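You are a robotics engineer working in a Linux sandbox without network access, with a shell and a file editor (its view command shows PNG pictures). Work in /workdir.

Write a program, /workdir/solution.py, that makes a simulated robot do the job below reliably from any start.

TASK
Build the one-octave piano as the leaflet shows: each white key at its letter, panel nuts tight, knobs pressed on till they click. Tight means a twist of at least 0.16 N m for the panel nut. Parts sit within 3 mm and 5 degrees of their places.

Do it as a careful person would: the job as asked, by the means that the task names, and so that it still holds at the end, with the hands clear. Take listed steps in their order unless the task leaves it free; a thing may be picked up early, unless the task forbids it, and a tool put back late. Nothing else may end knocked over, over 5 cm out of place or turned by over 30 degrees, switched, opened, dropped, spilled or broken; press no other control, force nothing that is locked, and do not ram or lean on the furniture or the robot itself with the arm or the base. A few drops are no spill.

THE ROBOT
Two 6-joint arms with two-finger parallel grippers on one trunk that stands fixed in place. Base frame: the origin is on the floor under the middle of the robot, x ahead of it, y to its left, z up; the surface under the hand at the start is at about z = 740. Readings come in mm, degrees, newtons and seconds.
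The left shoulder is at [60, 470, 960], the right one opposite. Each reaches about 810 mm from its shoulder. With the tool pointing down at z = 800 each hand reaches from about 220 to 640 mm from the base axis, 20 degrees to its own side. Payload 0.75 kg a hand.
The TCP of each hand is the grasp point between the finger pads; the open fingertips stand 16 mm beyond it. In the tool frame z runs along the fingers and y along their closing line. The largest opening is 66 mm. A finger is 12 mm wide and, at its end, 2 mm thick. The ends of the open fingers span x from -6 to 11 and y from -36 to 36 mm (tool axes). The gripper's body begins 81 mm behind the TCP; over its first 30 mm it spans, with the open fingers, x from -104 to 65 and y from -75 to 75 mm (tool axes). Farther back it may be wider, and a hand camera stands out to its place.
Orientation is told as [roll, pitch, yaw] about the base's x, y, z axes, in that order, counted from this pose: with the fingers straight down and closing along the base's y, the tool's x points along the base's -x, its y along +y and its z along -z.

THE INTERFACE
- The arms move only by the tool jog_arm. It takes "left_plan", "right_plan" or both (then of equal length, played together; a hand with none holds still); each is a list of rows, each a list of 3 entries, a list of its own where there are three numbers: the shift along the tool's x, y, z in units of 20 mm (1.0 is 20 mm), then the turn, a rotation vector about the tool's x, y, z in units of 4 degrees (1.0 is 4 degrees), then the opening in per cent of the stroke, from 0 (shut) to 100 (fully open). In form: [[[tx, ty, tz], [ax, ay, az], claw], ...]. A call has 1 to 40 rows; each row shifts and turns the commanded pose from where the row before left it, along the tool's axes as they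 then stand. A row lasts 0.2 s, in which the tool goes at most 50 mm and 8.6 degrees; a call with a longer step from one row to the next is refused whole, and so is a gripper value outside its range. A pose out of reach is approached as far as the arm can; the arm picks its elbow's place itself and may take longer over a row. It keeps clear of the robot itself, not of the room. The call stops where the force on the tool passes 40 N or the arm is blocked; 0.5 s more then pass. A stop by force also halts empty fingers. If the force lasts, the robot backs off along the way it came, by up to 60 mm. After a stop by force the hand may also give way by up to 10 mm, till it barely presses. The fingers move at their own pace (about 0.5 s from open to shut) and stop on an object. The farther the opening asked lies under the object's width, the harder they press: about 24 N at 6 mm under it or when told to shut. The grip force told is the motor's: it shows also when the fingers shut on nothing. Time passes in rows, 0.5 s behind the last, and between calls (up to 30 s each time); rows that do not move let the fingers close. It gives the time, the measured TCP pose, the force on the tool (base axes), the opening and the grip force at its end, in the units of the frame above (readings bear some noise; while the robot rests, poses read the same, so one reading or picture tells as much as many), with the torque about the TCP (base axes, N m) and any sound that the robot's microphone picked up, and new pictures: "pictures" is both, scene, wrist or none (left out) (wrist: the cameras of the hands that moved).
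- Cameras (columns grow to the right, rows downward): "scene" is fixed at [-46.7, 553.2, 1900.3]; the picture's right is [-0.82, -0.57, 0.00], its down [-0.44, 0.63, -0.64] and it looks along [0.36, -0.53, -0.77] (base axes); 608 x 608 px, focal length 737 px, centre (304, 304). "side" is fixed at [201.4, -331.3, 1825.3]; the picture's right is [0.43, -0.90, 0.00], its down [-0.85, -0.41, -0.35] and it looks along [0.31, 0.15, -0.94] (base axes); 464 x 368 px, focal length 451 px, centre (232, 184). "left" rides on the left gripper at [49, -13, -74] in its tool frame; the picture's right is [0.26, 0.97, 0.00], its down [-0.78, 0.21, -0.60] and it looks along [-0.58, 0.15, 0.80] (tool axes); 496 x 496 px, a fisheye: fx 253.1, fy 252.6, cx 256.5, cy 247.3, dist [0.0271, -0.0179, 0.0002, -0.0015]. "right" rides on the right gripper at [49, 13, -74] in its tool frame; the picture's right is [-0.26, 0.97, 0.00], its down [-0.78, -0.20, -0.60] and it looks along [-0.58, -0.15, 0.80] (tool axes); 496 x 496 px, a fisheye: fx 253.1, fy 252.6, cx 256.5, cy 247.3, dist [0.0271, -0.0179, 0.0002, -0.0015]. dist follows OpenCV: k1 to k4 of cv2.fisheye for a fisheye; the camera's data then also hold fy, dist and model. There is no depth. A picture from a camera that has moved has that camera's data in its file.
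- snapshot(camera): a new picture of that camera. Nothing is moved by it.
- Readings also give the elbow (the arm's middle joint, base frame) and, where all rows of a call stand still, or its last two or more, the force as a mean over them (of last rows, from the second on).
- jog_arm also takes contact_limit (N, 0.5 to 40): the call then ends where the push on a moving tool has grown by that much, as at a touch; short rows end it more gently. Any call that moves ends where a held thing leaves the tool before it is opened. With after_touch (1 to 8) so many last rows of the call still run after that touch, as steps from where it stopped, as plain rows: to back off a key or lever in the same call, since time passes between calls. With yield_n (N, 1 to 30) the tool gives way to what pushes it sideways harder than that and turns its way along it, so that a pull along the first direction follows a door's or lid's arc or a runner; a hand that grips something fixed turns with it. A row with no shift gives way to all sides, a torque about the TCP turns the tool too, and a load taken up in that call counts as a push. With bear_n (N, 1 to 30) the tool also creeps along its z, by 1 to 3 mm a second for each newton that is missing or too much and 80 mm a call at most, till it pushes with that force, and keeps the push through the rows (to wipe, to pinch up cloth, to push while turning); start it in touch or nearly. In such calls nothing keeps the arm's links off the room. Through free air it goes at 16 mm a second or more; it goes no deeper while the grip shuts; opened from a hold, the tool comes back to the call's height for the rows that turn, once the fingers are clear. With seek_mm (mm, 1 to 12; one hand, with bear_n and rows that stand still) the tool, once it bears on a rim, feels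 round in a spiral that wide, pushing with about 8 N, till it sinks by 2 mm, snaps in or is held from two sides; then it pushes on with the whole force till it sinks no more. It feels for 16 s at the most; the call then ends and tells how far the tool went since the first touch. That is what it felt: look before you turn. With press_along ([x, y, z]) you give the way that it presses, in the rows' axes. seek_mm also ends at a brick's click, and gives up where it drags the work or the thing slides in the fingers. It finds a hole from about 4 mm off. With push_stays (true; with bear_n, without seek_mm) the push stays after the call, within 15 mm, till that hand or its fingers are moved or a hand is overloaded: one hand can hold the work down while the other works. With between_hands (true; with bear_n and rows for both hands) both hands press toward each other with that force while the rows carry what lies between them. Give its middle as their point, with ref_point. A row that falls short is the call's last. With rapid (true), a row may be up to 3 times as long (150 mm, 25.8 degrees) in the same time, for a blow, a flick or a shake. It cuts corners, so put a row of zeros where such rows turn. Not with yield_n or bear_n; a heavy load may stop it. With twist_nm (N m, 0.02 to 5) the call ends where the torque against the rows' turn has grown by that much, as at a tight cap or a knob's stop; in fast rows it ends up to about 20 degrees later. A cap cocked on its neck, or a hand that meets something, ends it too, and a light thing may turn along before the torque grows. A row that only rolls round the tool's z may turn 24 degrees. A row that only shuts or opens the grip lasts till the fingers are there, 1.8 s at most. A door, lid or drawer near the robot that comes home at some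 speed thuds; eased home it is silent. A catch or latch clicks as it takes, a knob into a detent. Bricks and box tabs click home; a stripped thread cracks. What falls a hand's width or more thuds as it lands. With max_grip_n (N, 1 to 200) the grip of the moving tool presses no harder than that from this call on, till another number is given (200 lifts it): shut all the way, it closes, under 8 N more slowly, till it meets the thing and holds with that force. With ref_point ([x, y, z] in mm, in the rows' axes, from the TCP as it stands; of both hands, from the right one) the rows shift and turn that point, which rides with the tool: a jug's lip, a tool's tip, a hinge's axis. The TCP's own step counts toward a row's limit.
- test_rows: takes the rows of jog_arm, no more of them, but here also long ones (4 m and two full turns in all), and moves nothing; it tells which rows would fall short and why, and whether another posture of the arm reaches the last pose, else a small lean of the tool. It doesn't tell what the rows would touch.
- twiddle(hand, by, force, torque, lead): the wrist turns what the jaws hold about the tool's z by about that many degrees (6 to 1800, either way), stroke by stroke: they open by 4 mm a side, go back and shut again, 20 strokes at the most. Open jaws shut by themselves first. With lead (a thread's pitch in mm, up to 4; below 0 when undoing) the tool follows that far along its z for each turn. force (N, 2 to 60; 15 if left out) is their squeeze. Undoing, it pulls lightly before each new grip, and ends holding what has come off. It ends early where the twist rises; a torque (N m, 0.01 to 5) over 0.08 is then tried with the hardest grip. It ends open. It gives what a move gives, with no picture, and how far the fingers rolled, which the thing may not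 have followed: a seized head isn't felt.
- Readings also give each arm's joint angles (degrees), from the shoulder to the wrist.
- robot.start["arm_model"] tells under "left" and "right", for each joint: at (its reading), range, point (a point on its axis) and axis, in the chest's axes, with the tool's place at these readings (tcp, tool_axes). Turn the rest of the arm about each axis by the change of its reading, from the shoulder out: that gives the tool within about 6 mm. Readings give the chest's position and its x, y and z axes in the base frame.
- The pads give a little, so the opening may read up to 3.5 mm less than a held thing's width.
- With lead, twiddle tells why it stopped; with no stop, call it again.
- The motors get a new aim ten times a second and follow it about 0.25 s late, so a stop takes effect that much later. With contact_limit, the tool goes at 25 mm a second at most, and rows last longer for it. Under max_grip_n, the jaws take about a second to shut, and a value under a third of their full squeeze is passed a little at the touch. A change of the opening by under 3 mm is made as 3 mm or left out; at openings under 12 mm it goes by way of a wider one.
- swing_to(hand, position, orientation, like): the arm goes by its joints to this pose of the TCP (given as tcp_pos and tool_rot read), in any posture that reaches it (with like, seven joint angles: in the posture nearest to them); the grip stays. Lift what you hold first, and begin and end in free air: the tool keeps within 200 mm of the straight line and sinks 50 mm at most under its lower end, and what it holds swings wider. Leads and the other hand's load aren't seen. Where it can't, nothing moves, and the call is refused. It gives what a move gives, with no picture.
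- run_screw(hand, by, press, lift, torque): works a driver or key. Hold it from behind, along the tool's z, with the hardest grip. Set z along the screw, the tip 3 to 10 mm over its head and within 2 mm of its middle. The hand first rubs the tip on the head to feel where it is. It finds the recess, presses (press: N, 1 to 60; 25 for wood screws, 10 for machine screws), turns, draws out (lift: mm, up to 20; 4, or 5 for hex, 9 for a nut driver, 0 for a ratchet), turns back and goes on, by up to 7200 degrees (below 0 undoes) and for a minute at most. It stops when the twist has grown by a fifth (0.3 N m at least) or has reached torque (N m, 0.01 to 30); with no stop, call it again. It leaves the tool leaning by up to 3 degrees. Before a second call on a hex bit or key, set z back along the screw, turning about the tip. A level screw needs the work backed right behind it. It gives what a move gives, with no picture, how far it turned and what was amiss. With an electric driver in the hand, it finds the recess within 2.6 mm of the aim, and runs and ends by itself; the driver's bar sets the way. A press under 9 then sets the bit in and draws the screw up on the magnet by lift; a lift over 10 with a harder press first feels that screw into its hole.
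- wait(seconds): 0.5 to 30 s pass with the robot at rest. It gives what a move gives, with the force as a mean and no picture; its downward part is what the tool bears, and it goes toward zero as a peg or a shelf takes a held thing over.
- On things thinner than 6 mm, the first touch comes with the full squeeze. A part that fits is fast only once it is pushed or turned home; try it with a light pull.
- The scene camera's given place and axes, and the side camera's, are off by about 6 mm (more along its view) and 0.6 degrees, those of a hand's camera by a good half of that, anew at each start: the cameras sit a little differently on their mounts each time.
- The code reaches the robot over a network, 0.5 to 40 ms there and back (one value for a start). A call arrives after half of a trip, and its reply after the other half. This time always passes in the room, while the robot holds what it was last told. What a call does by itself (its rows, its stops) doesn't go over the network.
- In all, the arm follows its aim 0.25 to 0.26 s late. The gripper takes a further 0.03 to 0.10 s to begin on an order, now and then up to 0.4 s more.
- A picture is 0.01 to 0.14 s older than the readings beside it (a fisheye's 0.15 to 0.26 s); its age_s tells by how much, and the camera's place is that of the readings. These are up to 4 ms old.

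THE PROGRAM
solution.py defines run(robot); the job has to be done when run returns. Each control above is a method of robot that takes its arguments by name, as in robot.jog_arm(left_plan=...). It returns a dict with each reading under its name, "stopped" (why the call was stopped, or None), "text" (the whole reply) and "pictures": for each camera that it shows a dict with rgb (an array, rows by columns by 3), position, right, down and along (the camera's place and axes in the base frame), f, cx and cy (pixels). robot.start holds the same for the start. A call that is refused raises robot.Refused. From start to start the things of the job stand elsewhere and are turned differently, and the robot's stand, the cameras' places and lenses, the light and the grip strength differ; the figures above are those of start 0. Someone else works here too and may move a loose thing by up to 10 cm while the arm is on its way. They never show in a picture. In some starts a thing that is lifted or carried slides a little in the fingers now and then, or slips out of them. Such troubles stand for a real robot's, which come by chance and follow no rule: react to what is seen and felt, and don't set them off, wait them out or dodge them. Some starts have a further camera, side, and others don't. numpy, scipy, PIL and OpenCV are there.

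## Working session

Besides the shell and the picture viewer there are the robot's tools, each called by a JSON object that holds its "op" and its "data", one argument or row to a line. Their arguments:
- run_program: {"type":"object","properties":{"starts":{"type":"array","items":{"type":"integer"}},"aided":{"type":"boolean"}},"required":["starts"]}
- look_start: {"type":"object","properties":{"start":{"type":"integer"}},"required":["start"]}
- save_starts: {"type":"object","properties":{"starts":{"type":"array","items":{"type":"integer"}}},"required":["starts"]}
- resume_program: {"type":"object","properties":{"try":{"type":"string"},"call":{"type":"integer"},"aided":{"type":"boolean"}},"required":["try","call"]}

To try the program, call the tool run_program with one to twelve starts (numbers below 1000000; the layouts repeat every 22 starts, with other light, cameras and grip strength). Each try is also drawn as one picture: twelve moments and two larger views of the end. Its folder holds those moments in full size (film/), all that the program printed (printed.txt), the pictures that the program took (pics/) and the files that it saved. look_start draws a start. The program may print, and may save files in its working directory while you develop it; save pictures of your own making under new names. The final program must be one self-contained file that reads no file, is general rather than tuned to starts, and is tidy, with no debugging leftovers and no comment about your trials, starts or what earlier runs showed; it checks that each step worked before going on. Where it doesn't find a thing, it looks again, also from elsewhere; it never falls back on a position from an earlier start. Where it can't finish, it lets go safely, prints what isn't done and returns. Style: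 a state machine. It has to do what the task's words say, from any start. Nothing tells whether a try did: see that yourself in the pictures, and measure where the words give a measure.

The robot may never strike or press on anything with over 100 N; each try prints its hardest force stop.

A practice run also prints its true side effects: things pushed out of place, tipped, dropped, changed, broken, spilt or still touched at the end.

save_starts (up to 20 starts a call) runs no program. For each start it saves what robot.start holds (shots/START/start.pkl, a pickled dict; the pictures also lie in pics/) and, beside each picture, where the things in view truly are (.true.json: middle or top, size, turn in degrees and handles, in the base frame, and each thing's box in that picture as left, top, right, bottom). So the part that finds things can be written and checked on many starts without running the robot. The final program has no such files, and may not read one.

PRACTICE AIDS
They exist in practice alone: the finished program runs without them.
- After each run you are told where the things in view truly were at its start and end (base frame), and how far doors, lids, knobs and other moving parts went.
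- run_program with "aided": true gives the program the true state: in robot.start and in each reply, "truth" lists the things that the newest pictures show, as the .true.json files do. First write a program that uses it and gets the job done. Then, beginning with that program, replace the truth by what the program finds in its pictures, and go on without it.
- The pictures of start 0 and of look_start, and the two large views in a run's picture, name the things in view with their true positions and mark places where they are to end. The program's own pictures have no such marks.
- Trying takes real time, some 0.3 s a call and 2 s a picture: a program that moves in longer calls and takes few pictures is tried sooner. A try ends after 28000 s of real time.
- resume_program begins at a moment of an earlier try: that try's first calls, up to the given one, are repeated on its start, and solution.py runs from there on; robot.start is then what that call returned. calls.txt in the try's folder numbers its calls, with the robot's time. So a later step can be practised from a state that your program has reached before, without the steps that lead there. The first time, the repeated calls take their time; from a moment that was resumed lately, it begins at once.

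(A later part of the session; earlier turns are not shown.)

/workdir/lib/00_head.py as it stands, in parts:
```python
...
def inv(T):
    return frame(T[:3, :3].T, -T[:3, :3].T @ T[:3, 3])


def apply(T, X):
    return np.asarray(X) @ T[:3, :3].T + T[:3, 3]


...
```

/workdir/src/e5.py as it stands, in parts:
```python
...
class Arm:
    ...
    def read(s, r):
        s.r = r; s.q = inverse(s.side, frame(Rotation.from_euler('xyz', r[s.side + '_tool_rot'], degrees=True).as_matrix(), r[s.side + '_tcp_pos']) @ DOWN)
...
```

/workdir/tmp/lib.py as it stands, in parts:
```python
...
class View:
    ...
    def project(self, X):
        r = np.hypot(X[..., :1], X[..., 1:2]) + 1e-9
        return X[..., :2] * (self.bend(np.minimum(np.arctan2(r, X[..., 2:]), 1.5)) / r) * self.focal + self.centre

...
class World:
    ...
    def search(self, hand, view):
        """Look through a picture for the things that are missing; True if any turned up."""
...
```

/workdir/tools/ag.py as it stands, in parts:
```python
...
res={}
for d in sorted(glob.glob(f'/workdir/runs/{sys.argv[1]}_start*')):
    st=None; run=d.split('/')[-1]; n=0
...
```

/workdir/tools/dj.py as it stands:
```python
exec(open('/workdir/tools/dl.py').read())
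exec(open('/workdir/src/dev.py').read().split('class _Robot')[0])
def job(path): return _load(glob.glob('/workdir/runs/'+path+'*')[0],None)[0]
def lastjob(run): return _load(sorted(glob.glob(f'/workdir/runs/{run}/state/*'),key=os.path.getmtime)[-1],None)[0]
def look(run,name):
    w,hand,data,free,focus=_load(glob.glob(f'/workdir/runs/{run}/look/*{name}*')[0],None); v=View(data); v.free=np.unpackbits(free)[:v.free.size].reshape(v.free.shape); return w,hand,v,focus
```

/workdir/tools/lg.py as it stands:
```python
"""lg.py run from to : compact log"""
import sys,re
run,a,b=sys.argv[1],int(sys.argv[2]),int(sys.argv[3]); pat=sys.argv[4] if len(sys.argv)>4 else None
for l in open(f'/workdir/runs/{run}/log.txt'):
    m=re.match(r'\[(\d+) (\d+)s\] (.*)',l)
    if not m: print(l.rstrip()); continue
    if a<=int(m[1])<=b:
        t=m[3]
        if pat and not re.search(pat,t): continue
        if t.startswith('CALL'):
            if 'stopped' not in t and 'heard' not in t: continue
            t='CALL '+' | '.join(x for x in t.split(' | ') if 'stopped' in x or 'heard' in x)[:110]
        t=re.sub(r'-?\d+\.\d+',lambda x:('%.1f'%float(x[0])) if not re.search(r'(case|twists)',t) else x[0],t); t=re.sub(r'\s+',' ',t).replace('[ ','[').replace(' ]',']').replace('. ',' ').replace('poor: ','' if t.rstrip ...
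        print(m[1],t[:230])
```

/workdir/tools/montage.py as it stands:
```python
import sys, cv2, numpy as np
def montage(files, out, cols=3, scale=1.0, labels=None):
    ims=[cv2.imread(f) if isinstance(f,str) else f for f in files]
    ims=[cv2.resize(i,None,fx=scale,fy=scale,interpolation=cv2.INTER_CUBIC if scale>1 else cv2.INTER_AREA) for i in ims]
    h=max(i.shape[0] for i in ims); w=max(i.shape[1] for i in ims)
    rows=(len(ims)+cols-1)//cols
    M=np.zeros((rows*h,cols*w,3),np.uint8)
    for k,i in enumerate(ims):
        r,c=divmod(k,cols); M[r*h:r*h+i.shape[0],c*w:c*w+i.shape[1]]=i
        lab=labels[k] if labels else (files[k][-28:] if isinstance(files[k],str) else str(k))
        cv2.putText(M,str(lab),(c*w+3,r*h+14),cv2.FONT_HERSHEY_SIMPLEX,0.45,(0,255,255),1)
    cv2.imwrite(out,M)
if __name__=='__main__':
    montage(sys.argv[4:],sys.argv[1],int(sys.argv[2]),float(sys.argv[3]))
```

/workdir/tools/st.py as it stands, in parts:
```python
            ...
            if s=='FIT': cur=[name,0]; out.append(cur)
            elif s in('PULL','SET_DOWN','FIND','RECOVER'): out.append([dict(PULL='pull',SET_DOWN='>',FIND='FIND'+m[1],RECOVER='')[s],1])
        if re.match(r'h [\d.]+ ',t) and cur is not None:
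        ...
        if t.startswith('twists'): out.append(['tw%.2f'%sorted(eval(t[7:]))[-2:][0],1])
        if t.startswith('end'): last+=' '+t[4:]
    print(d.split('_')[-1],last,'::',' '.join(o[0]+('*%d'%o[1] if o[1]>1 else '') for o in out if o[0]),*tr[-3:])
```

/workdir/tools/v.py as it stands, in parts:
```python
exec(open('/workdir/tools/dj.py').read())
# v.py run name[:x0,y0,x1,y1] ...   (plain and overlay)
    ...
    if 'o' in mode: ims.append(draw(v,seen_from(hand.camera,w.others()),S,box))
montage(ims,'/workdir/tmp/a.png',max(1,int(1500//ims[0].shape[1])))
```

{"op": "run_program", "data": {
  "starts": [46,47,48,49,50,51,52,53,54,55,56,57]
}}

```text
start 46: the program ran to its end; ended at 1979 s after 1007 calls; force stops 0; side effects: none; picture: runs/034_start46/film.png
truly, at the start (base frame, mm): piano case middle [572.0, -159.0, 773.0], turned -87.0 degrees; contact board middle [395.0, -126.0, 745.0], turned -93.0 degrees; white piano key middle [565.0, -371.0, 752.0], turned -87.0 degrees; white piano key middle [369.0, 26.0, 752.0], turned -95.0 degrees; white piano key middle [533.0, 146.0, 752.0], turned -79.0 degrees; white piano key middle [551.0, -320.0, 752.0], turned -97.0 degrees; white piano key middle [392.0, -362.0, 752.0], turned -88.0 degrees; white piano key middle [743.0, 247.0, 752.0], turned -30.0 degrees; white piano key middle [351.0, -293.0, 752.0], turned -102.0 degrees; wide piano key middle [514.0, 16.0, 752.0], turned -115.0 degrees; black piano key middle [674.0, 77.0, 752.0], turned -65.0 degrees; black piano key middle [381.0, 73.0, 752.0], turned -84.0 degrees; black piano key middle [589.0, -412.0, 752.0], turned -84.0 degrees; black piano key middle [409.0, 185.0, 752.0], turned -162.0 degrees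; black piano key middle [674.0, -550.0, 752.0], turned -43.0 degrees; top panel middle [303.0, -132.0, 758.0], turned -92.0 degrees
truly, at the end (base frame, mm): piano case middle [448.0, -223.0, 773.0], turned -99.0 degrees; contact board middle [417.0, -218.0, 755.0], turned -99.0 degrees; white piano key middle [449.0, -139.0, 772.0], turned -100.0 degrees; white piano key middle [447.0, -162.0, 772.0], turned -99.0 degrees; white piano key middle [443.0, -186.0, 772.0], turned -99.0 degrees; white piano key middle [439.0, -209.0, 772.0], turned -99.0 degrees; white piano key middle [436.0, -232.0, 772.0], turned -99.0 degrees; white piano key middle [432.0, -256.0, 772.0], turned -99.0 degrees; white piano key middle [429.0, -280.0, 772.0], turned -98.0 degrees; wide piano key middle [425.0, -303.0, 772.0], turned -98.0 degrees; black piano key middle [450.0, -274.0, 772.0], turned -99.0 degrees; black piano key middle [464.0, -180.0, 772.0], turned -99.0 degrees; black piano key middle [468.0, -152.0, 772.0], turned -99.0 degrees; black piano key middle [458.0, -221.0, 772.0], turned -99.0 degrees; black piano key middle [454.0, -247.0, 772.0], turned -99.0 degrees; top panel middle [502.0, -230.0, 790.0], turned -99.0 degrees
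top panel: the fingers did not get down round the case
The piano is built.

start 47: the program ran to its end; ended at 1896 s after 925 calls; force stops 0; side effects: none; picture: runs/034_start47/film.png
truly, at the start (base frame, mm): piano case middle [636.0, -152.0, 773.0], turned -93.0 degrees; contact board middle [482.0, -124.0, 745.0], turned -96.0 degrees; white piano key middle [599.0, -367.0, 752.0], turned -96.0 degrees; white piano key middle [400.0, 27.0, 752.0], turned -109.0 degrees; white piano key middle [622.0, 164.0, 752.0], turned -97.0 degrees; white piano key middle [582.0, -314.0, 752.0], turned -93.0 degrees; white piano key middle [432.0, -369.0, 752.0], turned -95.0 degrees; white piano key middle [744.0, 245.0, 752.0], turned -20.0 degrees; white piano key middle [418.0, -321.0, 752.0], turned -87.0 degrees; wide piano key middle [616.0, 39.0, 752.0], turned -85.0 degrees; black piano key middle [592.0, 100.0, 752.0], turned -77.0 degrees; black piano key middle [480.0, 109.0, 752.0], turned -90.0 degrees; black piano key middle [719.0, -436.0, 752.0], turned 125.0 degrees; black piano key middle [449.0, 175.0, 752.0], turned -112.0 degrees; black piano key middle [601.0, -562.0, 752.0], turned 62.0 degrees; top panel middle [359.0, -169.0, 758.0], turned -94.0 degrees
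truly, at the end (base frame, mm): piano case middle [477.0, -265.0, 773.0], turned -98.0 degrees; contact board middle [445.0, -260.0, 755.0], turned -98.0 degrees; white piano key middle [477.0, -182.0, 772.0], turned -99.0 degrees; white piano key middle [474.0, -205.0, 772.0], turned -99.0 degrees; white piano key middle [471.0, -228.0, 772.0], turned -99.0 degrees; white piano key middle [468.0, -252.0, 772.0], turned -98.0 degrees; white piano key middle [464.0, -275.0, 772.0], turned -98.0 degrees; white piano key middle [460.0, -298.0, 772.0], turned -99.0 degrees; white piano key middle [458.0, -322.0, 772.0], turned -99.0 degrees; wide piano key middle [454.0, -345.0, 772.0], turned -99.0 degrees; black piano key middle [478.0, -316.0, 772.0], turned -99.0 degrees; black piano key middle [482.0, -289.0, 772.0], turned -98.0 degrees; black piano key middle [492.0, -222.0, 772.0], turned -98.0 degrees; black piano key middle [486.0, -263.0, 772.0], turned -98.0 degrees; black piano key middle [496.0, -193.0, 772.0], turned -98.0 degrees; top panel middle [529.0, -273.0, 790.0], turned -99.0 degrees
The piano is built.

start 48: the program ran to its end; ended at 1815 s after 884 calls; force stops 0; side effects: none; picture: runs/034_start48/film.png
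truly, at the start (base frame, mm): piano case middle [574.0, -155.0, 773.0], turned -95.0 degrees; contact board middle [422.0, -157.0, 745.0], turned -93.0 degrees; white piano key middle [548.0, -359.0, 752.0], turned -86.0 degrees; white piano key middle [391.0, 23.0, 752.0], turned -95.0 degrees; white piano key middle [538.0, 139.0, 752.0], turned -91.0 degrees; white piano key middle [546.0, -316.0, 752.0], turned -91.0 degrees; white piano key middle [398.0, -377.0, 752.0], turned -70.0 degrees; white piano key middle [565.0, 222.0, 752.0], turned 47.0 degrees; white piano key middle [352.0, -290.0, 752.0], turned -93.0 degrees; wide piano key middle [630.0, 38.0, 752.0], turned -79.0 degrees; black piano key middle [548.0, 96.0, 752.0], turned -99.0 degrees; black piano key middle [365.0, 86.0, 752.0], turned 84.0 degrees; black piano key middle [574.0, -448.0, 752.0], turned 43.0 degrees; black piano key middle [395.0, 167.0, 752.0], turned -118.0 degrees; black piano key middle [530.0, -545.0, 752.0], turned 172.0 degrees; top panel middle [316.0, -128.0, 758.0], turned -94.0 degrees
truly, at the end (base frame, mm): piano case middle [446.0, -203.0, 773.0], turned -99.0 degrees; contact board middle [415.0, -198.0, 755.0], turned -99.0 degrees; white piano key middle [448.0, -119.0, 772.0], turned -99.0 degrees; white piano key middle [444.0, -142.0, 772.0], turned -99.0 degrees; white piano key middle [441.0, -166.0, 772.0], turned -99.0 degrees; white piano key middle [437.0, -189.0, 772.0], turned -99.0 degrees; white piano key middle [434.0, -212.0, 772.0], turned -99.0 degrees; white piano key middle [430.0, -235.0, 772.0], turned -99.0 degrees; white piano key middle [427.0, -259.0, 772.0], turned -99.0 degrees; wide piano key middle [423.0, -282.0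, 772.0], turned -99.0 degrees; black piano key middle [448.0, -253.0, 772.0], turned -98.0 degrees; black piano key middle [456.0, -201.0, 772.0], turned -98.0 degrees; black piano key middle [466.0, -132.0, 772.0], turned -99.0 degrees; black piano key middle [451.0, -227.0, 772.0], turned -99.0 degrees; black piano key middle [462.0, -160.0, 772.0], turned -99.0 degrees; top panel middle [498.0, -211.0, 790.0], turned -99.0 degrees
The piano is built.

start 49: the program ran to its end; ended at 1962 s after 928 calls; force stops 0; side effects: none; picture: runs/034_start49/film.png
truly, at the start (base frame, mm): piano case middle [618.0, -127.0, 773.0], turned -96.0 degrees; contact board middle [460.0, -186.0, 745.0], turned -87.0 degrees; white piano key middle [673.0, -385.0, 752.0], turned -85.0 degrees; white piano key middle [389.0, 35.0, 752.0], turned -100.0 degrees; white piano key middle [668.0, 146.0, 752.0], turned -83.0 degrees; white piano key middle [602.0, -308.0, 752.0], turned -107.0 degrees; white piano key middle [412.0, -363.0, 752.0], turned -92.0 degrees; white piano key middle [555.0, 275.0, 752.0], turned -103.0 degrees; white piano key middle [414.0, -319.0, 752.0], turned -93.0 degrees; wide piano key middle [602.0, 36.0, 752.0], turned -98.0 degrees; black piano key middle [663.0, 97.0, 752.0], turned -89.0 degrees; black piano key middle [534.0, 164.0, 752.0], turned -61.0 degrees; black piano key middle [729.0, -434.0, 752.0], turned -90.0 degrees; black piano key middle [370.0, 160.0, 752.0], turned 47.0 degrees; black piano key middle [648.0, -561.0, 752.0], turned -17.0 degrees; top panel middle [367.0, -164.0, 758.0], turned -99.0 degrees
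truly, at the end (base frame, mm): piano case middle [472.0, -240.0, 773.0], turned -98.0 degrees; contact board middle [441.0, -235.0, 755.0], turned -98.0 degrees; white piano key middle [474.0, -157.0, 772.0], turned -99.0 degrees; white piano key middle [470.0, -180.0, 772.0], turned -99.0 degrees; white piano key middle [467.0, -203.0, 772.0], turned -99.0 degrees; white piano key middle [464.0, -227.0, 772.0], turned -99.0 degrees; white piano key middle [460.0, -250.0, 772.0], turned -99.0 degrees; white piano key middle [457.0, -273.0, 772.0], turned -99.0 degrees; white piano key middle [453.0, -297.0, 772.0], turned -99.0 degrees; wide piano key middle [450.0, -320.0, 772.0], turned -99.0 degrees; black piano key middle [474.0, -291.0, 772.0], turned -99.0 degrees; black piano key middle [478.0, -265.0, 772.0], turned -99.0 degrees; black piano key middle [488.0, -197.0, 772.0], turned -98.0 degrees; black piano key middle [482.0, -238.0, 772.0], turned -99.0 degrees; black piano key middle [492.0, -169.0, 772.0], turned -98.0 degrees; top panel middle [525.0, -248.0, 790.0], turned -99.0 degrees
top panel: the fingers did not get down round the top panel
The piano is built.

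start 50: the program ran to its end; ended at 2014 s after 1010 calls; force stops 0; side effects: none; picture: runs/034_start50/film.png
truly, at the start (base frame, mm): piano case middle [628.0, -118.0, 773.0], turned -91.0 degrees; contact board middle [498.0, -181.0, 745.0], turned -94.0 degrees; white piano key middle [572.0, -371.0, 752.0], turned -82.0 degrees; white piano key middle [413.0, 36.0, 752.0], turned -89.0 degrees; white piano key middle [631.0, 157.0, 752.0], turned -108.0 degrees; white piano key middle [646.0, -313.0, 752.0], turned -87.0 degrees; white piano key middle [423.0, -367.0, 752.0], turned -89.0 degrees; white piano key middle [643.0, 291.0, 752.0], turned 88.0 degrees; white piano key middle [420.0, -323.0, 752.0], turned -93.0 degrees; wide piano key middle [582.0, 35.0, 752.0], turned -96.0 degrees; black piano key middle [558.0, 85.0, 752.0], turned 96.0 degrees; black piano key middle [429.0, 77.0, 752.0], turned -84.0 degrees; black piano key middle [720.0, -464.0, 752.0], turned -40.0 degrees; black piano key middle [478.0, 184.0, 752.0], turned -176.0 degrees; black piano key middle [547.0, -539.0, 752.0], turned -168.0 degrees; top panel middle [364.0, -117.0, 758.0], turned -81.0 degrees
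truly, at the end (base frame, mm): piano case middle [492.0, -270.0, 773.0], turned -96.0 degrees; contact board middle [460.0, -266.0, 755.0], turned -96.0 degrees; white piano key middle [488.0, -186.0, 772.0], turned -96.0 degrees; white piano key middle [487.0, -210.0, 772.0], turned -96.0 degrees; white piano key middle [484.0, -233.0, 772.0], turned -96.0 degrees; white piano key middle [482.0, -257.0, 772.0], turned -96.0 degrees; white piano key middle [479.0, -280.0, 772.0], turned -96.0 degrees; white piano key middle [478.0, -304.0, 772.0], turned -96.0 degrees; white piano key middle [475.0, -327.0, 772.0], turned -96.0 degrees; wide piano key middle [472.0, -351.0, 772.0], turned -96.0 degrees; black piano key middle [498.0, -294.0, 772.0], turned -96.0 degrees; black piano key middle [501.0, -267.0, 772.0], turned -96.0 degrees; black piano key middle [496.0, -321.0, 772.0], turned -96.0 degrees; black piano key middle [505.0, -226.0, 772.0], turned -96.0 degrees; black piano key middle [507.0, -198.0, 772.0], turned -96.0 degrees; top panel middle [544.0, -275.0, 790.0], turned -96.0 degrees
The piano is built.

start 51: the program ran to its end; ended at 1739 s after 872 calls; force stops 0; side effects: none; picture: runs/034_start51/film.png
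truly, at the start (base frame, mm): piano case middle [591.0, -201.0, 773.0], turned -90.0 degrees; contact board middle [401.0, -196.0, 745.0], turned -84.0 degrees; white piano key middle [538.0, -417.0, 752.0], turned -91.0 degrees; white piano key middle [404.0, -12.0, 752.0], turned -92.0 degrees; white piano key middle [496.0, 108.0, 752.0], turned -100.0 degrees; white piano key middle [606.0, -361.0, 752.0], turned -93.0 degrees; white piano key middle [358.0, -414.0, 752.0], turned -96.0 degrees; white piano key middle [638.0, 198.0, 752.0], turned -10.0 degrees; white piano key middle [367.0, -346.0, 752.0], turned -74.0 degrees; wide piano key middle [572.0, -23.0, 752.0], turned -71.0 degrees; black piano key middle [584.0, 54.0, 752.0], turned -83.0 degrees; black piano key middle [352.0, 44.0, 752.0], turned -105.0 degrees; black piano key middle [532.0, -475.0, 752.0], turned 72.0 degrees; black piano key middle [482.0, 221.0, 752.0], turned 6.0 degrees; black piano key middle [502.0, -569.0, 752.0], turned -109.0 degrees; top panel middle [322.0, -174.0, 758.0], turned -90.0 degrees
truly, at the end (base frame, mm): piano case middle [512.0, -258.0, 773.0], turned -75.0 degrees; contact board middle [481.0, -266.0, 755.0], turned -75.0 degrees; white piano key middle [481.0, -182.0, 772.0], turned -75.0 degrees; white piano key middle [487.0, -204.0, 772.0], turned -75.0 degrees; white piano key middle [493.0, -226.0, 772.0], turned -75.0 degrees; white piano key middle [499.0, -249.0, 772.0], turned -75.0 degrees; white piano key middle [505.0, -272.0, 772.0], turned -75.0 degrees; white piano key middle [511.0, -295.0, 772.0], turned -75.0 degrees; white piano key middle [517.0, -318.0, 772.0], turned -75.0 degrees; wide piano key middle [523.0, -340.0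, 772.0], turned -75.0 degrees; black piano key middle [534.0, -305.0, 772.0], turned -76.0 degrees; black piano key middle [521.0, -253.0, 772.0], turned -75.0 degrees; black piano key middle [510.0, -213.0, 772.0], turned -75.0 degrees; black piano key middle [527.0, -278.0, 772.0], turned -76.0 degrees; black piano key middle [503.0, -186.0, 772.0], turned -75.0 degrees; top panel middle [563.0, -245.0, 790.0], turned -75.0 degrees
The piano is built.

start 52: the program ran to its end; ended at 1888 s after 943 calls; force stops 0; side effects: none; picture: runs/034_start52/film.png
truly, at the start (base frame, mm): piano case middle [539.0, -140.0, 773.0], turned -90.0 degrees; contact board middle [399.0, -130.0, 745.0], turned -84.0 degrees; white piano key middle [525.0, -360.0, 752.0], turned -106.0 degrees; white piano key middle [394.0, 38.0, 752.0], turned -81.0 degrees; white piano key middle [519.0, 173.0, 752.0], turned -106.0 degrees; white piano key middle [571.0, -301.0, 752.0], turned 86.0 degrees; white piano key middle [334.0, -373.0, 752.0], turned -88.0 degrees; white piano key middle [609.0, 279.0, 752.0], turned -39.0 degrees; white piano key middle [375.0, -320.0, 752.0], turned -84.0 degrees; wide piano key middle [554.0, 33.0, 752.0], turned -88.0 degrees; black piano key middle [593.0, 98.0, 752.0], turned -111.0 degrees; black piano key middle [359.0, 103.0, 752.0], turned -89.0 degrees; black piano key middle [616.0, -456.0, 752.0], turned -101.0 degrees; black piano key middle [387.0, 159.0, 752.0], turned -82.0 degrees; black piano key middle [551.0, -519.0, 752.0], turned -51.0 degrees; top panel middle [315.0, -158.0, 758.0], turned -94.0 degrees
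truly, at the end (base frame, mm): piano case middle [439.0, -214.0, 773.0], turned -91.0 degrees; contact board middle [406.0, -213.0, 755.0], turned -91.0 degrees; white piano key middle [429.0, -131.0, 772.0], turned -91.0 degrees; white piano key middle [429.0, -155.0, 772.0], turned -91.0 degrees; white piano key middle [429.0, -178.0, 772.0], turned -92.0 degrees; white piano key middle [428.0, -202.0, 772.0], turned -92.0 degrees; white piano key middle [428.0, -225.0, 772.0], turned -92.0 degrees; white piano key middle [428.0, -249.0, 772.0], turned -91.0 degrees; white piano key middle [427.0, -273.0, 772.0], turned -91.0 degrees; wide piano key middle [427.0, -296.0, 772.0], turned -91.0 degrees; black piano key middle [448.0, -264.0, 772.0], turned -91.0 degrees; black piano key middle [449.0, -211.0, 772.0], turned -91.0 degrees; black piano key middle [449.0, -169.0, 772.0], turned -91.0 degrees; black piano key middle [448.0, -238.0, 772.0], turned -91.0 degrees; black piano key middle [449.0, -141.0, 772.0], turned -91.0 degrees; top panel middle [492.0, -216.0, 790.0], turned -91.0 degrees
The piano is built.

start 53: the program ran to its end; ended at 1682 s after 826 calls; force stops 0; side effects: none; picture: runs/034_start53/film.png
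truly, at the start (base frame, mm): piano case middle [530.0, -150.0, 773.0], turned -85.0 degrees; contact board middle [395.0, -124.0, 745.0], turned -90.0 degrees; white piano key middle [562.0, -377.0, 752.0], turned -84.0 degrees; white piano key middle [375.0, 19.0, 752.0], turned -90.0 degrees; white piano key middle [556.0, 140.0, 752.0], turned -83.0 degrees; white piano key middle [565.0, -316.0, 752.0], turned -83.0 degrees; white piano key middle [403.0, -363.0, 752.0], turned -86.0 degrees; white piano key middle [654.0, 279.0, 752.0], turned 136.0 degrees; white piano key middle [353.0, -308.0, 752.0], turned -93.0 degrees; wide piano key middle [614.0, 11.0, 752.0], turned -86.0 degrees; black piano key middle [633.0, 67.0, 752.0], turned -77.0 degrees; black piano key middle [440.0, 54.0, 752.0], turned -88.0 degrees; black piano key middle [686.0, -374.0, 752.0], turned -59.0 degrees; black piano key middle [369.0, 169.0, 752.0], turned -169.0 degrees; black piano key middle [664.0, -488.0, 752.0], turned -33.0 degrees; top panel middle [302.0, -153.0, 758.0], turned -83.0 degrees
truly, at the end (base frame, mm): piano case middle [444.0, -203.0, 773.0], turned -87.0 degrees; contact board middle [411.0, -205.0, 755.0], turned -87.0 degrees; white piano key middle [429.0, -121.0, 772.0], turned -87.0 degrees; white piano key middle [430.0, -145.0, 772.0], turned -87.0 degrees; white piano key middle [431.0, -168.0, 772.0], turned -87.0 degrees; white piano key middle [432.0, -192.0, 772.0], turned -87.0 degrees; white piano key middle [433.0, -215.0, 772.0], turned -87.0 degrees; white piano key middle [435.0, -239.0, 772.0], turned -87.0 degrees; white piano key middle [436.0, -262.0, 772.0], turned -87.0 degrees; wide piano key middle [437.0, -286.0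, 772.0], turned -87.0 degrees; black piano key middle [456.0, -253.0, 772.0], turned -87.0 degrees; black piano key middle [450.0, -158.0, 772.0], turned -87.0 degrees; black piano key middle [454.0, -227.0, 772.0], turned -87.0 degrees; black piano key middle [452.0, -199.0, 772.0], turned -87.0 degrees; black piano key middle [449.0, -130.0, 772.0], turned -87.0 degrees; top panel middle [497.0, -200.0, 790.0], turned -87.0 degrees
The piano is built.

start 54: the program ran to its end; ended at 2011 s after 983 calls; force stops 0; side effects: none; picture: runs/034_start54/film.png
truly, at the start (base frame, mm): piano case middle [620.0, -124.0, 773.0], turned -89.0 degrees; contact board middle [467.0, -131.0, 745.0], turned -84.0 degrees; white piano key middle [634.0, -365.0, 752.0], turned -91.0 degrees; white piano key middle [443.0, 38.0, 752.0], turned -77.0 degrees; white piano key middle [664.0, 127.0, 752.0], turned -92.0 degrees; white piano key middle [652.0, -289.0, 752.0], turned -83.0 degrees; white piano key middle [485.0, -363.0, 752.0], turned -77.0 degrees; white piano key middle [597.0, 216.0, 752.0], turned -98.0 degrees; white piano key middle [455.0, -298.0, 752.0], turned -97.0 degrees; wide piano key middle [619.0, 43.0, 752.0], turned -97.0 degrees; black piano key middle [608.0, 87.0, 752.0], turned -92.0 degrees; black piano key middle [482.0, 104.0, 752.0], turned -68.0 degrees; black piano key middle [619.0, -443.0, 752.0], turned -110.0 degrees; black piano key middle [382.0, 175.0, 752.0], turned -96.0 degrees; black piano key middle [610.0, -534.0, 752.0], turned -59.0 degrees; top panel middle [367.0, -137.0, 758.0], turned -94.0 degrees
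truly, at the end (base frame, mm): piano case middle [495.0, -273.0, 773.0], turned -97.0 degrees; contact board middle [464.0, -269.0, 755.0], turned -97.0 degrees; white piano key middle [494.0, -189.0, 772.0], turned -98.0 degrees; white piano key middle [492.0, -212.0, 772.0], turned -98.0 degrees; white piano key middle [489.0, -236.0, 772.0], turned -97.0 degrees; white piano key middle [486.0, -259.0, 772.0], turned -97.0 degrees; white piano key middle [483.0, -283.0, 772.0], turned -97.0 degrees; white piano key middle [481.0, -306.0, 772.0], turned -97.0 degrees; white piano key middle [478.0, -330.0, 772.0], turned -98.0 degrees; wide piano key middle [475.0, -353.0, 772.0], turned -97.0 degrees; black piano key middle [498.0, -324.0, 772.0], turned -97.0 degrees; black piano key middle [502.0, -297.0, 772.0], turned -97.0 degrees; black piano key middle [513.0, -201.0, 772.0], turned -97.0 degrees; black piano key middle [505.0, -270.0, 772.0], turned -97.0 degrees; black piano key middle [510.0, -229.0, 772.0], turned -97.0 degrees; top panel middle [547.0, -280.0, 790.0], turned -97.0 degrees
The piano is built.

start 55: the program ran to its end; ended at 1778 s after 897 calls; force stops 0; side effects: none; picture: runs/034_start55/film.png
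truly, at the start (base frame, mm): piano case middle [612.0, -119.0, 773.0], turned -84.0 degrees; contact board middle [449.0, -131.0, 745.0], turned -99.0 degrees; white piano key middle [570.0, -368.0, 752.0], turned -89.0 degrees; white piano key middle [413.0, -5.0, 752.0], turned -92.0 degrees; white piano key middle [661.0, 176.0, 752.0], turned -95.0 degrees; white piano key middle [640.0, -284.0, 752.0], turned -97.0 degrees; white piano key middle [418.0, -369.0, 752.0], turned -89.0 degrees; white piano key middle [572.0, 276.0, 752.0], turned 101.0 degrees; white piano key middle [423.0, -315.0, 752.0], turned -90.0 degrees; wide piano key middle [578.0, 38.0, 752.0], turned -89.0 degrees; black piano key middle [604.0, 105.0, 752.0], turned -114.0 degrees; black piano key middle [395.0, 75.0, 752.0], turned 62.0 degrees; black piano key middle [652.0, -490.0, 752.0], turned -19.0 degrees; black piano key middle [369.0, 147.0, 752.0], turned -102.0 degrees; black piano key middle [576.0, -488.0, 752.0], turned -139.0 degrees; top panel middle [350.0, -169.0, 758.0], turned -87.0 degrees
truly, at the end (base frame, mm): piano case middle [477.0, -230.0, 773.0], turned -91.0 degrees; contact board middle [445.0, -230.0, 755.0], turned -91.0 degrees; white piano key middle [467.0, -146.0, 772.0], turned -91.0 degrees; white piano key middle [467.0, -170.0, 772.0], turned -91.0 degrees; white piano key middle [466.0, -194.0, 772.0], turned -91.0 degrees; white piano key middle [466.0, -217.0, 772.0], turned -92.0 degrees; white piano key middle [465.0, -241.0, 772.0], turned -91.0 degrees; white piano key middle [465.0, -264.0, 772.0], turned -92.0 degrees; white piano key middle [465.0, -288.0, 772.0], turned -91.0 degrees; wide piano key middle [464.0, -312.0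, 772.0], turned -91.0 degrees; black piano key middle [485.0, -280.0, 772.0], turned -91.0 degrees; black piano key middle [486.0, -226.0, 772.0], turned -92.0 degrees; black piano key middle [487.0, -185.0, 772.0], turned -91.0 degrees; black piano key middle [485.0, -253.0, 772.0], turned -91.0 degrees; black piano key middle [487.0, -156.0, 772.0], turned -91.0 degrees; top panel middle [530.0, -230.0, 790.0], turned -91.0 degrees
The piano is built.

start 56: the program ran to its end; ended at 2095 s after 1016 calls; force stops 0; side effects: none; picture: runs/034_start56/film.png
truly, at the start (base frame, mm): piano case middle [615.0, -140.0, 773.0], turned 89.0 degrees; contact board middle [462.0, -135.0, 745.0], turned -83.0 degrees; white piano key middle [567.0, -372.0, 752.0], turned -91.0 degrees; white piano key middle [399.0, 52.0, 752.0], turned -91.0 degrees; white piano key middle [650.0, 158.0, 752.0], turned -95.0 degrees; white piano key middle [580.0, -300.0, 752.0], turned -80.0 degrees; white piano key middle [378.0, -364.0, 752.0], turned -89.0 degrees; white piano key middle [733.0, 249.0, 752.0], turned 127.0 degrees; white piano key middle [435.0, -316.0, 752.0], turned -89.0 degrees; wide piano key middle [580.0, 18.0, 752.0], turned -87.0 degrees; black piano key middle [648.0, 70.0, 752.0], turned -78.0 degrees; black piano key middle [490.0, 148.0, 752.0], turned 89.0 degrees; black piano key middle [691.0, -390.0, 752.0], turned 177.0 degrees; black piano key middle [493.0, 224.0, 752.0], turned -84.0 degrees; black piano key middle [601.0, -565.0, 752.0], turned -78.0 degrees; top panel middle [356.0, -167.0, 758.0], turned -78.0 degrees
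truly, at the end (base frame, mm): piano case middle [506.0, -172.0, 773.0], turned 107.0 degrees; contact board middle [537.0, -162.0, 755.0], turned 107.0 degrees; white piano key middle [542.0, -247.0, 772.0], turned 108.0 degrees; white piano key middle [534.0, -224.0, 772.0], turned 107.0 degrees; white piano key middle [528.0, -202.0, 772.0], turned 107.0 degrees; white piano key middle [520.0, -179.0, 772.0], turned 107.0 degrees; white piano key middle [513.0, -157.0, 772.0], turned 107.0 degrees; white piano key middle [506.0, -135.0, 772.0], turned 107.0 degrees; white piano key middle [498.0, -112.0, 772.0], turned 107.0 degrees; wide piano key middle [491.0, -90.0, 772.0], turned 107.0 degrees; black piano key middle [482.0, -126.0, 772.0], turned 107.0 degrees; black piano key middle [511.0, -217.0, 772.0], turned 107.0 degrees; black piano key middle [490.0, -152.0, 772.0], turned 107.0 degrees; black piano key middle [519.0, -244.0, 772.0], turned 108.0 degrees; black piano key middle [498.0, -178.0, 772.0], turned 107.0 degrees; top panel middle [456.0, -186.0, 790.0], turned 108.0 degrees
key D: the right hand did not get where it was sent
The piano is built.

start 57: the program ran to its end; ended at 1806 s after 878 calls; force stops 0; side effects: none; picture: runs/034_start57/film.png
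truly, at the start (base frame, mm): piano case middle [557.0, -152.0, 773.0], turned -85.0 degrees; contact board middle [398.0, -171.0, 745.0], turned -91.0 degrees; white piano key middle [625.0, -369.0, 752.0], turned 91.0 degrees; white piano key middle [344.0, 35.0, 752.0], turned -81.0 degrees; white piano key middle [662.0, 121.0, 752.0], turned -86.0 degrees; white piano key middle [521.0, -313.0, 752.0], turned -83.0 degrees; white piano key middle [381.0, -428.0, 752.0], turned -75.0 degrees; white piano key middle [431.0, 241.0, 752.0], turned 92.0 degrees; white piano key middle [358.0, -316.0, 752.0], turned -83.0 degrees; wide piano key middle [577.0, 28.0, 752.0], turned -69.0 degrees; black piano key middle [518.0, 116.0, 752.0], turned -93.0 degrees; black piano key middle [522.0, 164.0, 752.0], turned -83.0 degrees; black piano key middle [593.0, -457.0, 752.0], turned -111.0 degrees; black piano key middle [346.0, 147.0, 752.0], turned -126.0 degrees; black piano key middle [527.0, -567.0, 752.0], turned -3.0 degrees; top panel middle [312.0, -123.0, 758.0], turned -82.0 degrees
truly, at the end (base frame, mm): piano case middle [485.0, -218.0, 773.0], turned -71.0 degrees; contact board middle [455.0, -229.0, 755.0], turned -71.0 degrees; white piano key middle [448.0, -144.0, 772.0], turned -71.0 degrees; white piano key middle [456.0, -165.0, 772.0], turned -71.0 degrees; white piano key middle [464.0, -188.0, 772.0], turned -71.0 degrees; white piano key middle [471.0, -210.0, 772.0], turned -71.0 degrees; white piano key middle [479.0, -232.0, 772.0], turned -71.0 degrees; white piano key middle [486.0, -255.0, 772.0], turned -71.0 degrees; white piano key middle [494.0, -277.0, 772.0], turned -71.0 degrees; wide piano key middle [501.0, -299.0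, 772.0], turned -71.0 degrees; black piano key middle [510.0, -263.0, 772.0], turned -71.0 degrees; black piano key middle [502.0, -237.0, 772.0], turned -71.0 degrees; black piano key middle [479.0, -173.0, 772.0], turned -71.0 degrees; black piano key middle [493.0, -212.0, 772.0], turned -71.0 degrees; black piano key middle [470.0, -146.0, 772.0], turned -71.0 degrees; top panel middle [535.0, -200.0, 790.0], turned -71.0 degrees
The piano is built.
```

```bash
cd /workdir; python tools/st.py 034; ls runs/034_start46
```

```text
calls.txt
film
film.png
log.txt
look
moves.pkl
pics
printed.txt
solution.py
stateTraceback (most recent call last):
  File "/workdir/tools/st.py", line 20, in <module>
    if t.startswith('twists'): out.append(['tw%.2f'%sorted(eval(t[7:]))[-2:][0],1])
                                                           ~~~~^^^^^^^
  File "<string>", line 1
    [0.   0.   0.23 0.25 0.23] 20.9 27.0
     ^^^^^^^
SyntaxError: invalid syntax. Perhaps you forgot a comma?
```

View /workdir/runs/034_start56/film.png

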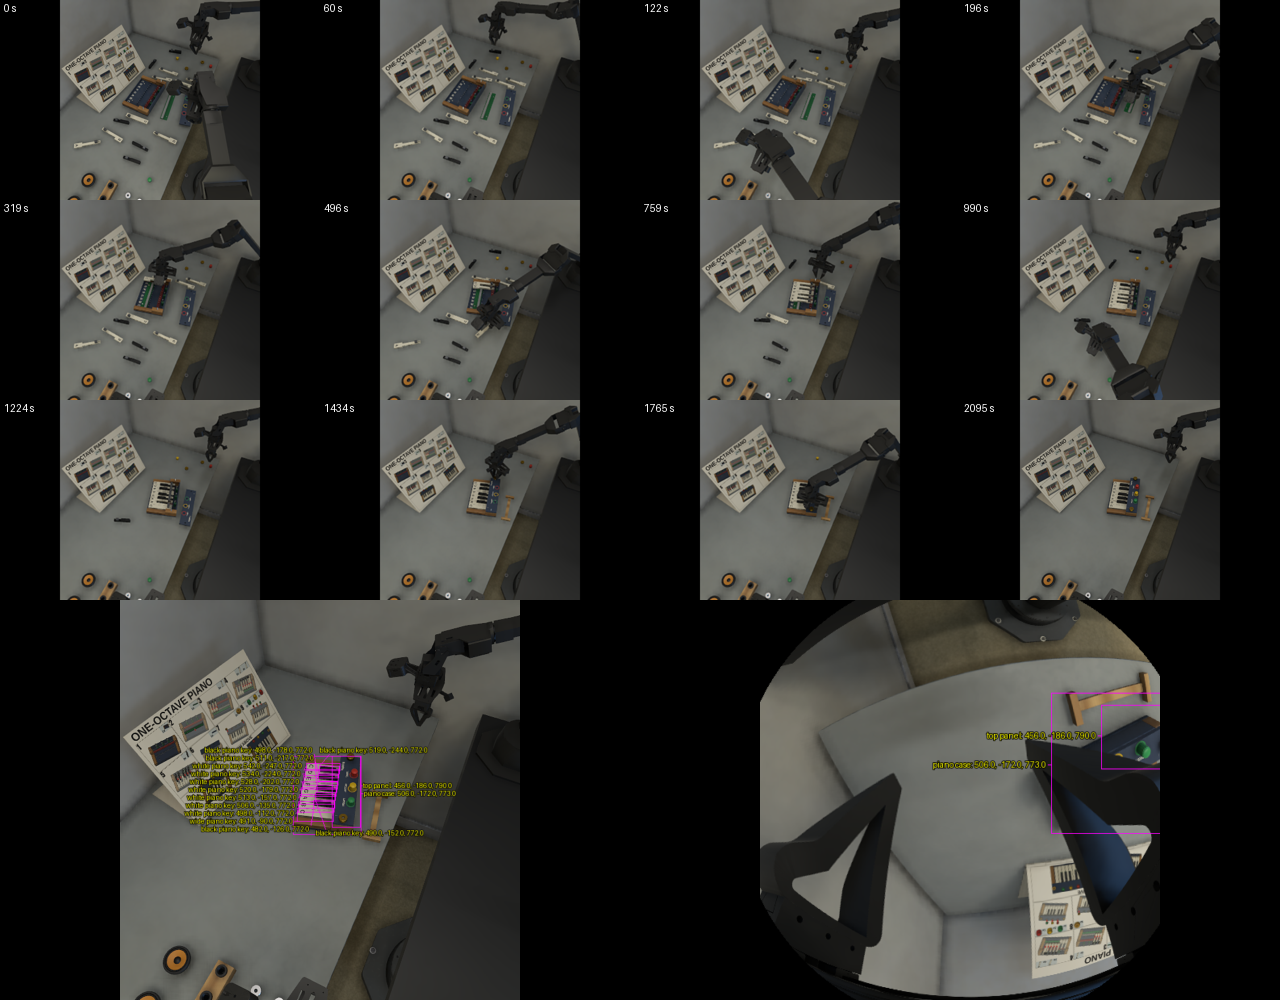

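```bash
cd /workdir; python - <<'E'
s=open('tools/st.py').read()
s=s.replace("sorted(eval(t[7:]))[-2:][0]","sorted(map(float,re.search(r'\\[(.*?)\\]',t)[1].split()))[-2]")
s=s.replace("'RECOVER'): out","'RECOVER','TRACK','CLEAR'): out").replace("RECOVER='')","RECOVER='',TRACK='TRACK'+m[1],CLEAR='CLEAR')")
s=s.replace("        if t.startswith('end')","        if 'heard' in t: out.append([re.search(r'heard: (\\w+)',t)[1],1])\n        if t.startswith('end')")
open('tools/st.py','w').write(s)
E
python tools/st.py 034; cat runs/034_start56/printed.txt | cut -c1-300; ls runs/034_start56/film; du -sh runs/034_start56/*
```

```text
start46 1007/1979s  real 2430 s, cpu 134 s :: board pull C D [102 -key F] > E FIND162 > F G*2 > A B > W pull b1 b1 b2 > b3 > b4 > b5 b5 pull {608 fingers did not get down round case} pull panel leftN tw0.23 > rightN tw0.25 red*5 snap yellow*2 snap > green snap
start47 925/1896s  real 2298 s, cpu 126 s :: pull board pull pull C D > E F G > A B > W > b1 > b2 > b3 > b4*2 > b5 pull pull CLEAR panel leftN tw0.26 rightN tw0.24 red snap yellow snap > green snap
start48 884/1815s  real 2197 s, cpu 117 s :: board pull pull C D > E F G > A B > W b1 b2 > b3 > b4 > b5 pull CLEAR panel leftN tw0.23 rightN tw0.26 red*2 snap yellow snap > green snap
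start49 928/1962s  real 2505 s, cpu 170 s :: pull board pull pull pull C D > [165 -top panel] E [199 -key F] FIND199 F G > A B > W b1 b2 > b3 > b4 > b5 FIND541 pull pull CLEAR {581 fingers did not get down round top panel} CLEAR panel leftN tw0.25 > rightN tw0.30 > red snap yellow snap > green snap
start50 1010/2014s  real 2497 s, cpu 126 s :: pull board pull pull C D > E [207 -key F] FIND207 F*2 G > A B*2 > W b1 > b2 > b3 > b4 > b5 pull pull pull CLEAR panel leftN tw0.24 > rightN tw0.31 red snap yellow snap > green snap
start51 872/1739s  real 2097 s, cpu 103 s :: board pull C D > E F G > A B > W pull b1 b2 b3 > b4 > b5 CLEAR panel leftN tw0.22 rightN tw0.25 red snap yellow snap > [843 -green knob] FIND843 green snap
start52 943/1888s  real 2348 s, cpu 119 s :: board [53 -green knob] pull C D > E F G > A B > W b1 b2 > b3 > b4*2 > b5 pull pull panel leftN tw0.24 rightN tw0.27 red*4 snap yellow snap > green*3 snap
start53 826/1682s  real 2119 s, cpu 106 s :: board pull C D > E F G > A B > W b1 b2 > b3 > b4 > b5 pull pull panel leftN tw0.24 rightN tw0.24 red snap yellow snap > green snap
start54 983/2010s  real 2398 s, cpu 143 s :: pull > board pull pull pull C D > E > F G > A B > W pull b1 b2 > b3 > b4 > b5 pull pull pull CLEAR panel leftN tw0.25 > rightN tw0.31 red snap yellow snap > green snap
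start55 897/1778s  real 2227 s, cpu 118 s :: board pull pull C D > E > F G > A B > W b1 b2 > b3 > b4 > b5 pull pull pull CLEAR panel leftN tw0.26 rightN tw0.24 red snap yellow snap > green snap
start56 1016/2095s  real 2574 s, cpu 144 s :: pull > pull board C pull {145 hand did not get where it was sent} D > E F G > [294 -key A] FIND294 A B > W > b1 > b2 > b3*2 > b4 > b5*2 panel leftN tw0.20 rightN tw0.27 red snap yellow*4 snap > green*6 snap
start57 878/1806s  real 2237 s, cpu 120 s :: board [55 -key E] pull C D FIND132 > E F*2 G > A*2 B > W pull b1 b2 > b3 > b4 > b5 CLEAR panel leftN tw0.20 rightN tw0.23 red snap yellow snap > green snap
key D: the right hand did not get where it was sent
The piano is built.
00_0s.png
01_60s.png
02_122s.png
03_196s.png
04_319s.png
05_496s.png
06_759s.png
07_990s.png
08_1224s.png
09_1434s.png
10_1765s.png
11_2095s.png
24K	runs/034_start56/calls.txt
1.9M	runs/034_start56/film
908K	runs/034_start56/film.png
72K	runs/034_start56/log.txt
203M	runs/034_start56/look
536K	runs/034_start56/moves.pkl
73M	runs/034_start56/pics
4.0K	runs/034_start56/printed.txt
128K	runs/034_start56/solution.py
80M	runs/034_start56/state
```

```bash
cd /workdir; grep -h "twists" runs/034_start*/log.txt; python tools/lg.py 034_start57 740 800 | cut -c1-260 | head -60
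```

```text
[762 1492s]    twists [0.   0.   0.23 0.25 0.23] 20.9 27.0
[872 1733s]    twists [0.   0.   0.29 0.25] 21.1 27.2
[728 1497s]    twists [0.   0.   0.14 0.2  0.15 0.1  0.11 0.11 0.16 0.2  0.26 0.29] 20.8 32.6
[831 1724s]    twists [0.   0.   0.18 0.2  0.22 0.24 0.31] 21.2 32.8
[675 1396s]    twists [0.   0.   0.18 0.16 0.08 0.07 0.09 0.08 0.16 0.23 0.22 0.24] 21.1 26.0
[774 1614s]    twists [0.   0.   0.12 0.04 0.04 0.16 0.2  0.2  0.26 0.26] 21.1 26.3
[704 1505s]    twists [0.   0.   0.13 0.15 0.25 0.3 ] 20.9 33.3
[817 1754s]    twists [0.   0.   0.11 0.15 0.21 0.3  0.32] 20.9 33.4
[789 1561s]    twists [0.   0.   0.18 0.14 0.1  0.12 0.06 0.07 0.13 0.16 0.24 0.22 0.3 ] 20.8 33.5
[907 1817s]    twists [0.   0.   0.21 0.15 0.14 0.04 0.14 0.18 0.22 0.31 0.34] 20.8 33.2
[676 1312s]    twists [0.   0.   0.24 0.22 0.2  0.21 0.14 0.11 0.17 0.12 0.09 0.04 0.06] 20.9 25.7
[770 1533s]    twists [0.   0.   0.03 0.16 0.19 0.15 0.25 0.29] 20.9 26.6
[693 1413s]    twists [0.   0.   0.17 0.21 0.24 0.27] 20.8 31.2
[800 1642s]    twists [0.   0.   0.16 0.13 0.13 0.13 0.16 0.22 0.19 0.32 0.27] 20.8 31.3
[649 1306s]    twists [0.   0.   0.22 0.22 0.24 0.25] 20.9 30.0
[733 1502s]    twists [0.   0.   0.24 0.24] 21.1 29.5
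[773 1590s]    twists [0.   0.   0.2  0.22 0.25 0.17 0.14 0.17 0.15 0.08 0.16 0.19 0.26] 20.9 29.3
[886 1832s]    twists [0.   0.   0.31 0.32] 21.1 28.9
[707 1394s]    twists [0.   0.   0.16 0.14 0.15 0.07 0.11 0.12 0.17 0.21 0.26 0.28] 20.8 33.1
[800 1602s]    twists [0.   0.   0.12 0.09 0.06 0.15 0.18 0.24 0.33] 20.8 32.2
[765 1614s]    twists [0.   0.   0.11 0.2  0.17 0.21 0.13 0.16 0.16 0.14 0.1  0.14 0.04] 21.0 24.2
[865 1836s]    twists [0.   0.   0.18 0.19 0.15 0.07 0.1  0.14 0.19 0.2  0.27 0.29] 21.1 23.7
[682 1395s]    twists [0.   0.   0.13 0.19 0.21 0.2  0.16 0.13 0.1  0.05 0.1  0.19 0.2 ] 20.7 27.0
[784 1626s]    twists [0.   0.   0.12 0.18 0.17 0.23 0.26] 20.7 27.2
743 SCREW right nut 
744 look 0744_157 r 0.3s jump 0.3 case 0.61/618 right nut 0.58/60 poor:top panel 0.30/66
744  nut [-0.0 -0.0 2.7] miss [-0.1 1.2 1.1]
747  centred [-0.6 0.1 -0.8]
751 SCREW right nut 
752 look 0752_158 r 0.2s jump 0.3 case 0.61/620 right nut 0.58/65 poor:top panel 0.28/64
752  nut [-0.0 -0.0 2.0] miss [-0.3 0.9 -0.1]
756 SCREW right nut 
757 look 0757_159 r 0.3s jump 0.4 case 0.60/608 right nut 0.56/61 poor:top panel 0.30/62
757  nut [-0.0 -0.0 1.2] miss [-0.1 1.2 0.5]
761 SCREW right nut 
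762 look 0762_160 r 0.2s jump 0.4 case 0.61/638 right nut 0.58/63 poor:top panel 0.30/65
762  nut [-0.0 -0.1 0.6] miss [-0.2 2.1 0.5]
765  centred [0.0 0.3 -0.1]
767 CALL stopped in row 33 (right hand): the torque grew by the amount asked; the commanded pose is now the measured on
769 TIGHTEN right nut 
774 look 0774_161 r 0.3s jump 0.4 case 0.65/1012 right nut 0.75/60 
778  down [0.0 -1.0 -0.0]
784  twists [0 0 0.12 0.18 0.17 0.23 0.26] 20.7 27.2
785 CHECK right nut 
787 look 0787_162 r 0.3s jump 0.4 case 0.65/994 right nut 0.82/58 
787  seated [-0.0 -0.1 -0.4 0.0 -0.1 -0.] 0.8/58
787 PICK red knob right tip [0 3.7 4.] lean -0 head 90 span 19 open 31 
789 look 0789_163 r 0.0s jump 1.2 case 0.00/0 red knob 0.75/30 
793  down [-0.3 -0.7 0.3]
795 FIT red knob 
796 look 0796_164 r 0.3s jump 0.5 case 0.75/934 red knob 0.54/28 
796  in hand [0.5 -0.0 -0.5 -0 -0.1 0.] to seat [0.1 -2.0 27.9 3.9 -0.0 -134.6]
797  h 23.0 [0.7 -2.4 -3.9] [9.4 6.3 -1.8] 16.7
798  h 18.0 [-1.5 -1.3 -1.4] [-8.1 -5 0.6] 16.7
798 look 0798_165 r 0.2s jump 0.2 case 0.74/857 red knob 0.50/27 
798  in hand [0.6 -0.0 -0.6 -0 -0.2 0.] to seat [-1.6 -1.4 16.9 1.1 1.2 -135.1]
799  h 13.0 [0.8 -1.4 -0.9] [-8.8 -5.7 -0.5] 16.7
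800  h 9.0 [0.0 -0.6 -1.5] [-8.1 -5.6 0.9] 16.7
```

```bash
cd /workdir; cat tools/v.py tools/dl.py tools/lg.py; cat > tools/fin.py <<'E'
"""fin.py RUNNO: montage of the last look of each start, rectified onto the case"""
exec(open('/workdir/tools/dj.py').read())
ims=[]
for d in sorted(glob.glob(f'/workdir/runs/{sys.argv[1]}_start*'),key=lambda d:int(d.split('start')[-1])):
    run=os.path.basename(d); L=sorted(glob.glob(d+'/look/*.pkl'))
    w,hand,v,focus=look(run,os.path.basename(L[-1])[:-4])
    C=w.case.pose; k=1.5
    x,y=np.meshgrid(np.arange(-160,160,1/k),np.arange(110,-100,-1/k))
    uv=v.project(apply(inv(hand.camera)@C,np.stack([x,y,0*x+45],-1))).astype(np.float32)
    im=cv2.remap((255*(np.clip(v.rgb[:,:,::-1],0,255)/255)**.7).astype(np.uint8),uv[...,0],uv[...,1],cv2.INTER_CUBIC)
    cv2.putText(im,run,(4,14),0,.5,(0,255,255)); ims.append(im)
montage(ims,'tmp/a.png',3)
E
python tools/fin.py 034
```

```text
exec(open('/workdir/tools/dj.py').read())
# v.py run name[:x0,y0,x1,y1] ...   (plain and overlay)
run=sys.argv[1]; ims=[]; mode=os.environ.get('M','po'); S=float(os.environ.get('S',1))
for a in sys.argv[2:]:
    n,_,b=a.partition(':'); w,hand,v,f=look(run,n); box=eval(b) if b else None
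    if 'o' in mode: w.look(hand,v,f)
    if 'p' in mode: ims.append(draw(v,[],S,box,mask=False))
    if 'o' in mode: ims.append(draw(v,seen_from(hand.camera,w.others()),S,box))
montage(ims,'/workdir/tmp/a.png',max(1,int(1500//ims[0].shape[1])))
import glob, pickle, sys, time, json, os
os.environ.setdefault('OPENBLAS_NUM_THREADS','1')
_src=''.join(open(f).read() for f in sorted(glob.glob('/workdir/lib/*.py')))
open('/workdir/tmp/lib.py','w').write(_src)
exec(compile(_src,'/workdir/tmp/lib.py','exec'))
np.set_printoptions(suppress=True,linewidth=220,precision=2)
sys.path.insert(0,'/workdir/tools')
from montage import montage
def truth(start):
    T={}
    for f in sorted(glob.glob(f'/workdir/shots/{start%22}/pics/*.true.json'),key=lambda f:'scene' not in f):
        for t in json.load(open(f))['things']: T.setdefault((t['name'],tuple(t['centre'])),t)
    return list(T.values())
def draw(view, scene, S=1, box=None, gamma=0.7, mask=True):
    im=(255*(np.clip(view.rgb[:,:,::-1],0,255)/255)**gamma).astype(np.uint8)
    im=cv2.resize(im,None,fx=S,fy=S,interpolation=cv2.INTER_CUBIC)
    if mask:
        m=cv2.resize(view.free,None,fx=S,fy=S,interpolation=cv2.INTER_NEAREST); cs,_=cv2.findContours(m,cv2.RETR_LIST,cv2.CHAIN_APPROX_NONE); cv2.drawContours(im,cs,-1,(255,120,0),1)
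    if scene:
      pr=Probes(view,scene,range(len(scene)),1,4)
      if len(pr.uv):
        sh,w=pr.nearest(np.zeros(len(pr.uv)),3.0); q=w/(pr.strength+1e-9)*(1+(sh/1.8)**2)**2
        for uv,s,w,st in zip(pr.uv,sh,q,pr.strength):
            if st<0.05: continue
            c=(0,255,0) if (w>0.3 and abs(s)<0.6) else (0,255,255) if (w>.3 and abs(s)<1.3) else (0,0,255) if w>0.3 else (255,0,255)
            p=((uv+.5)*S-.5)
            cv2.circle(im,(int(round(p[0]*8)),int(round(p[1]*8))),4 if S<2 else 7,c,-1,cv2.LINE_AA,3)
    if box is not None: im=im[int(box[1]*S):int(box[3]*S),int(box[0]*S):int(box[2]*S)]
    return im
Thing.tumbled=False
"""lg.py run from to : compact log"""
import sys,re
run,a,b=sys.argv[1],int(sys.argv[2]),int(sys.argv[3]); pat=sys.argv[4] if len(sys.argv)>4 else None
for l in open(f'/workdir/runs/{run}/log.txt'):
    m=re.match(r'\[(\d+) (\d+)s\] (.*)',l)
    if not m: print(l.rstrip()); continue
    if a<=int(m[1])<=b:
        t=m[3]
        if pat and not re.search(pat,t): continue
        if t.startswith('CALL'):
            if 'stopped' not in t and 'heard' not in t: continue
            t='CALL '+' | '.join(x for x in t.split(' | ') if 'stopped' in x or 'heard' in x)[:110]
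        t=re.sub(r'-?\d+\.\d+',lambda x:('%.1f'%float(x[0])) if not re.search(r'(case|twists)',t) else x[0],t); t=re.sub(r'\s+',' ',t).replace('[ ','[').replace(' ]',']').replace('. ',' ').replace('poor: ','' if t.rstrip().endswith('poor:') else 'poor:')
        print(m[1],t[:230])
```

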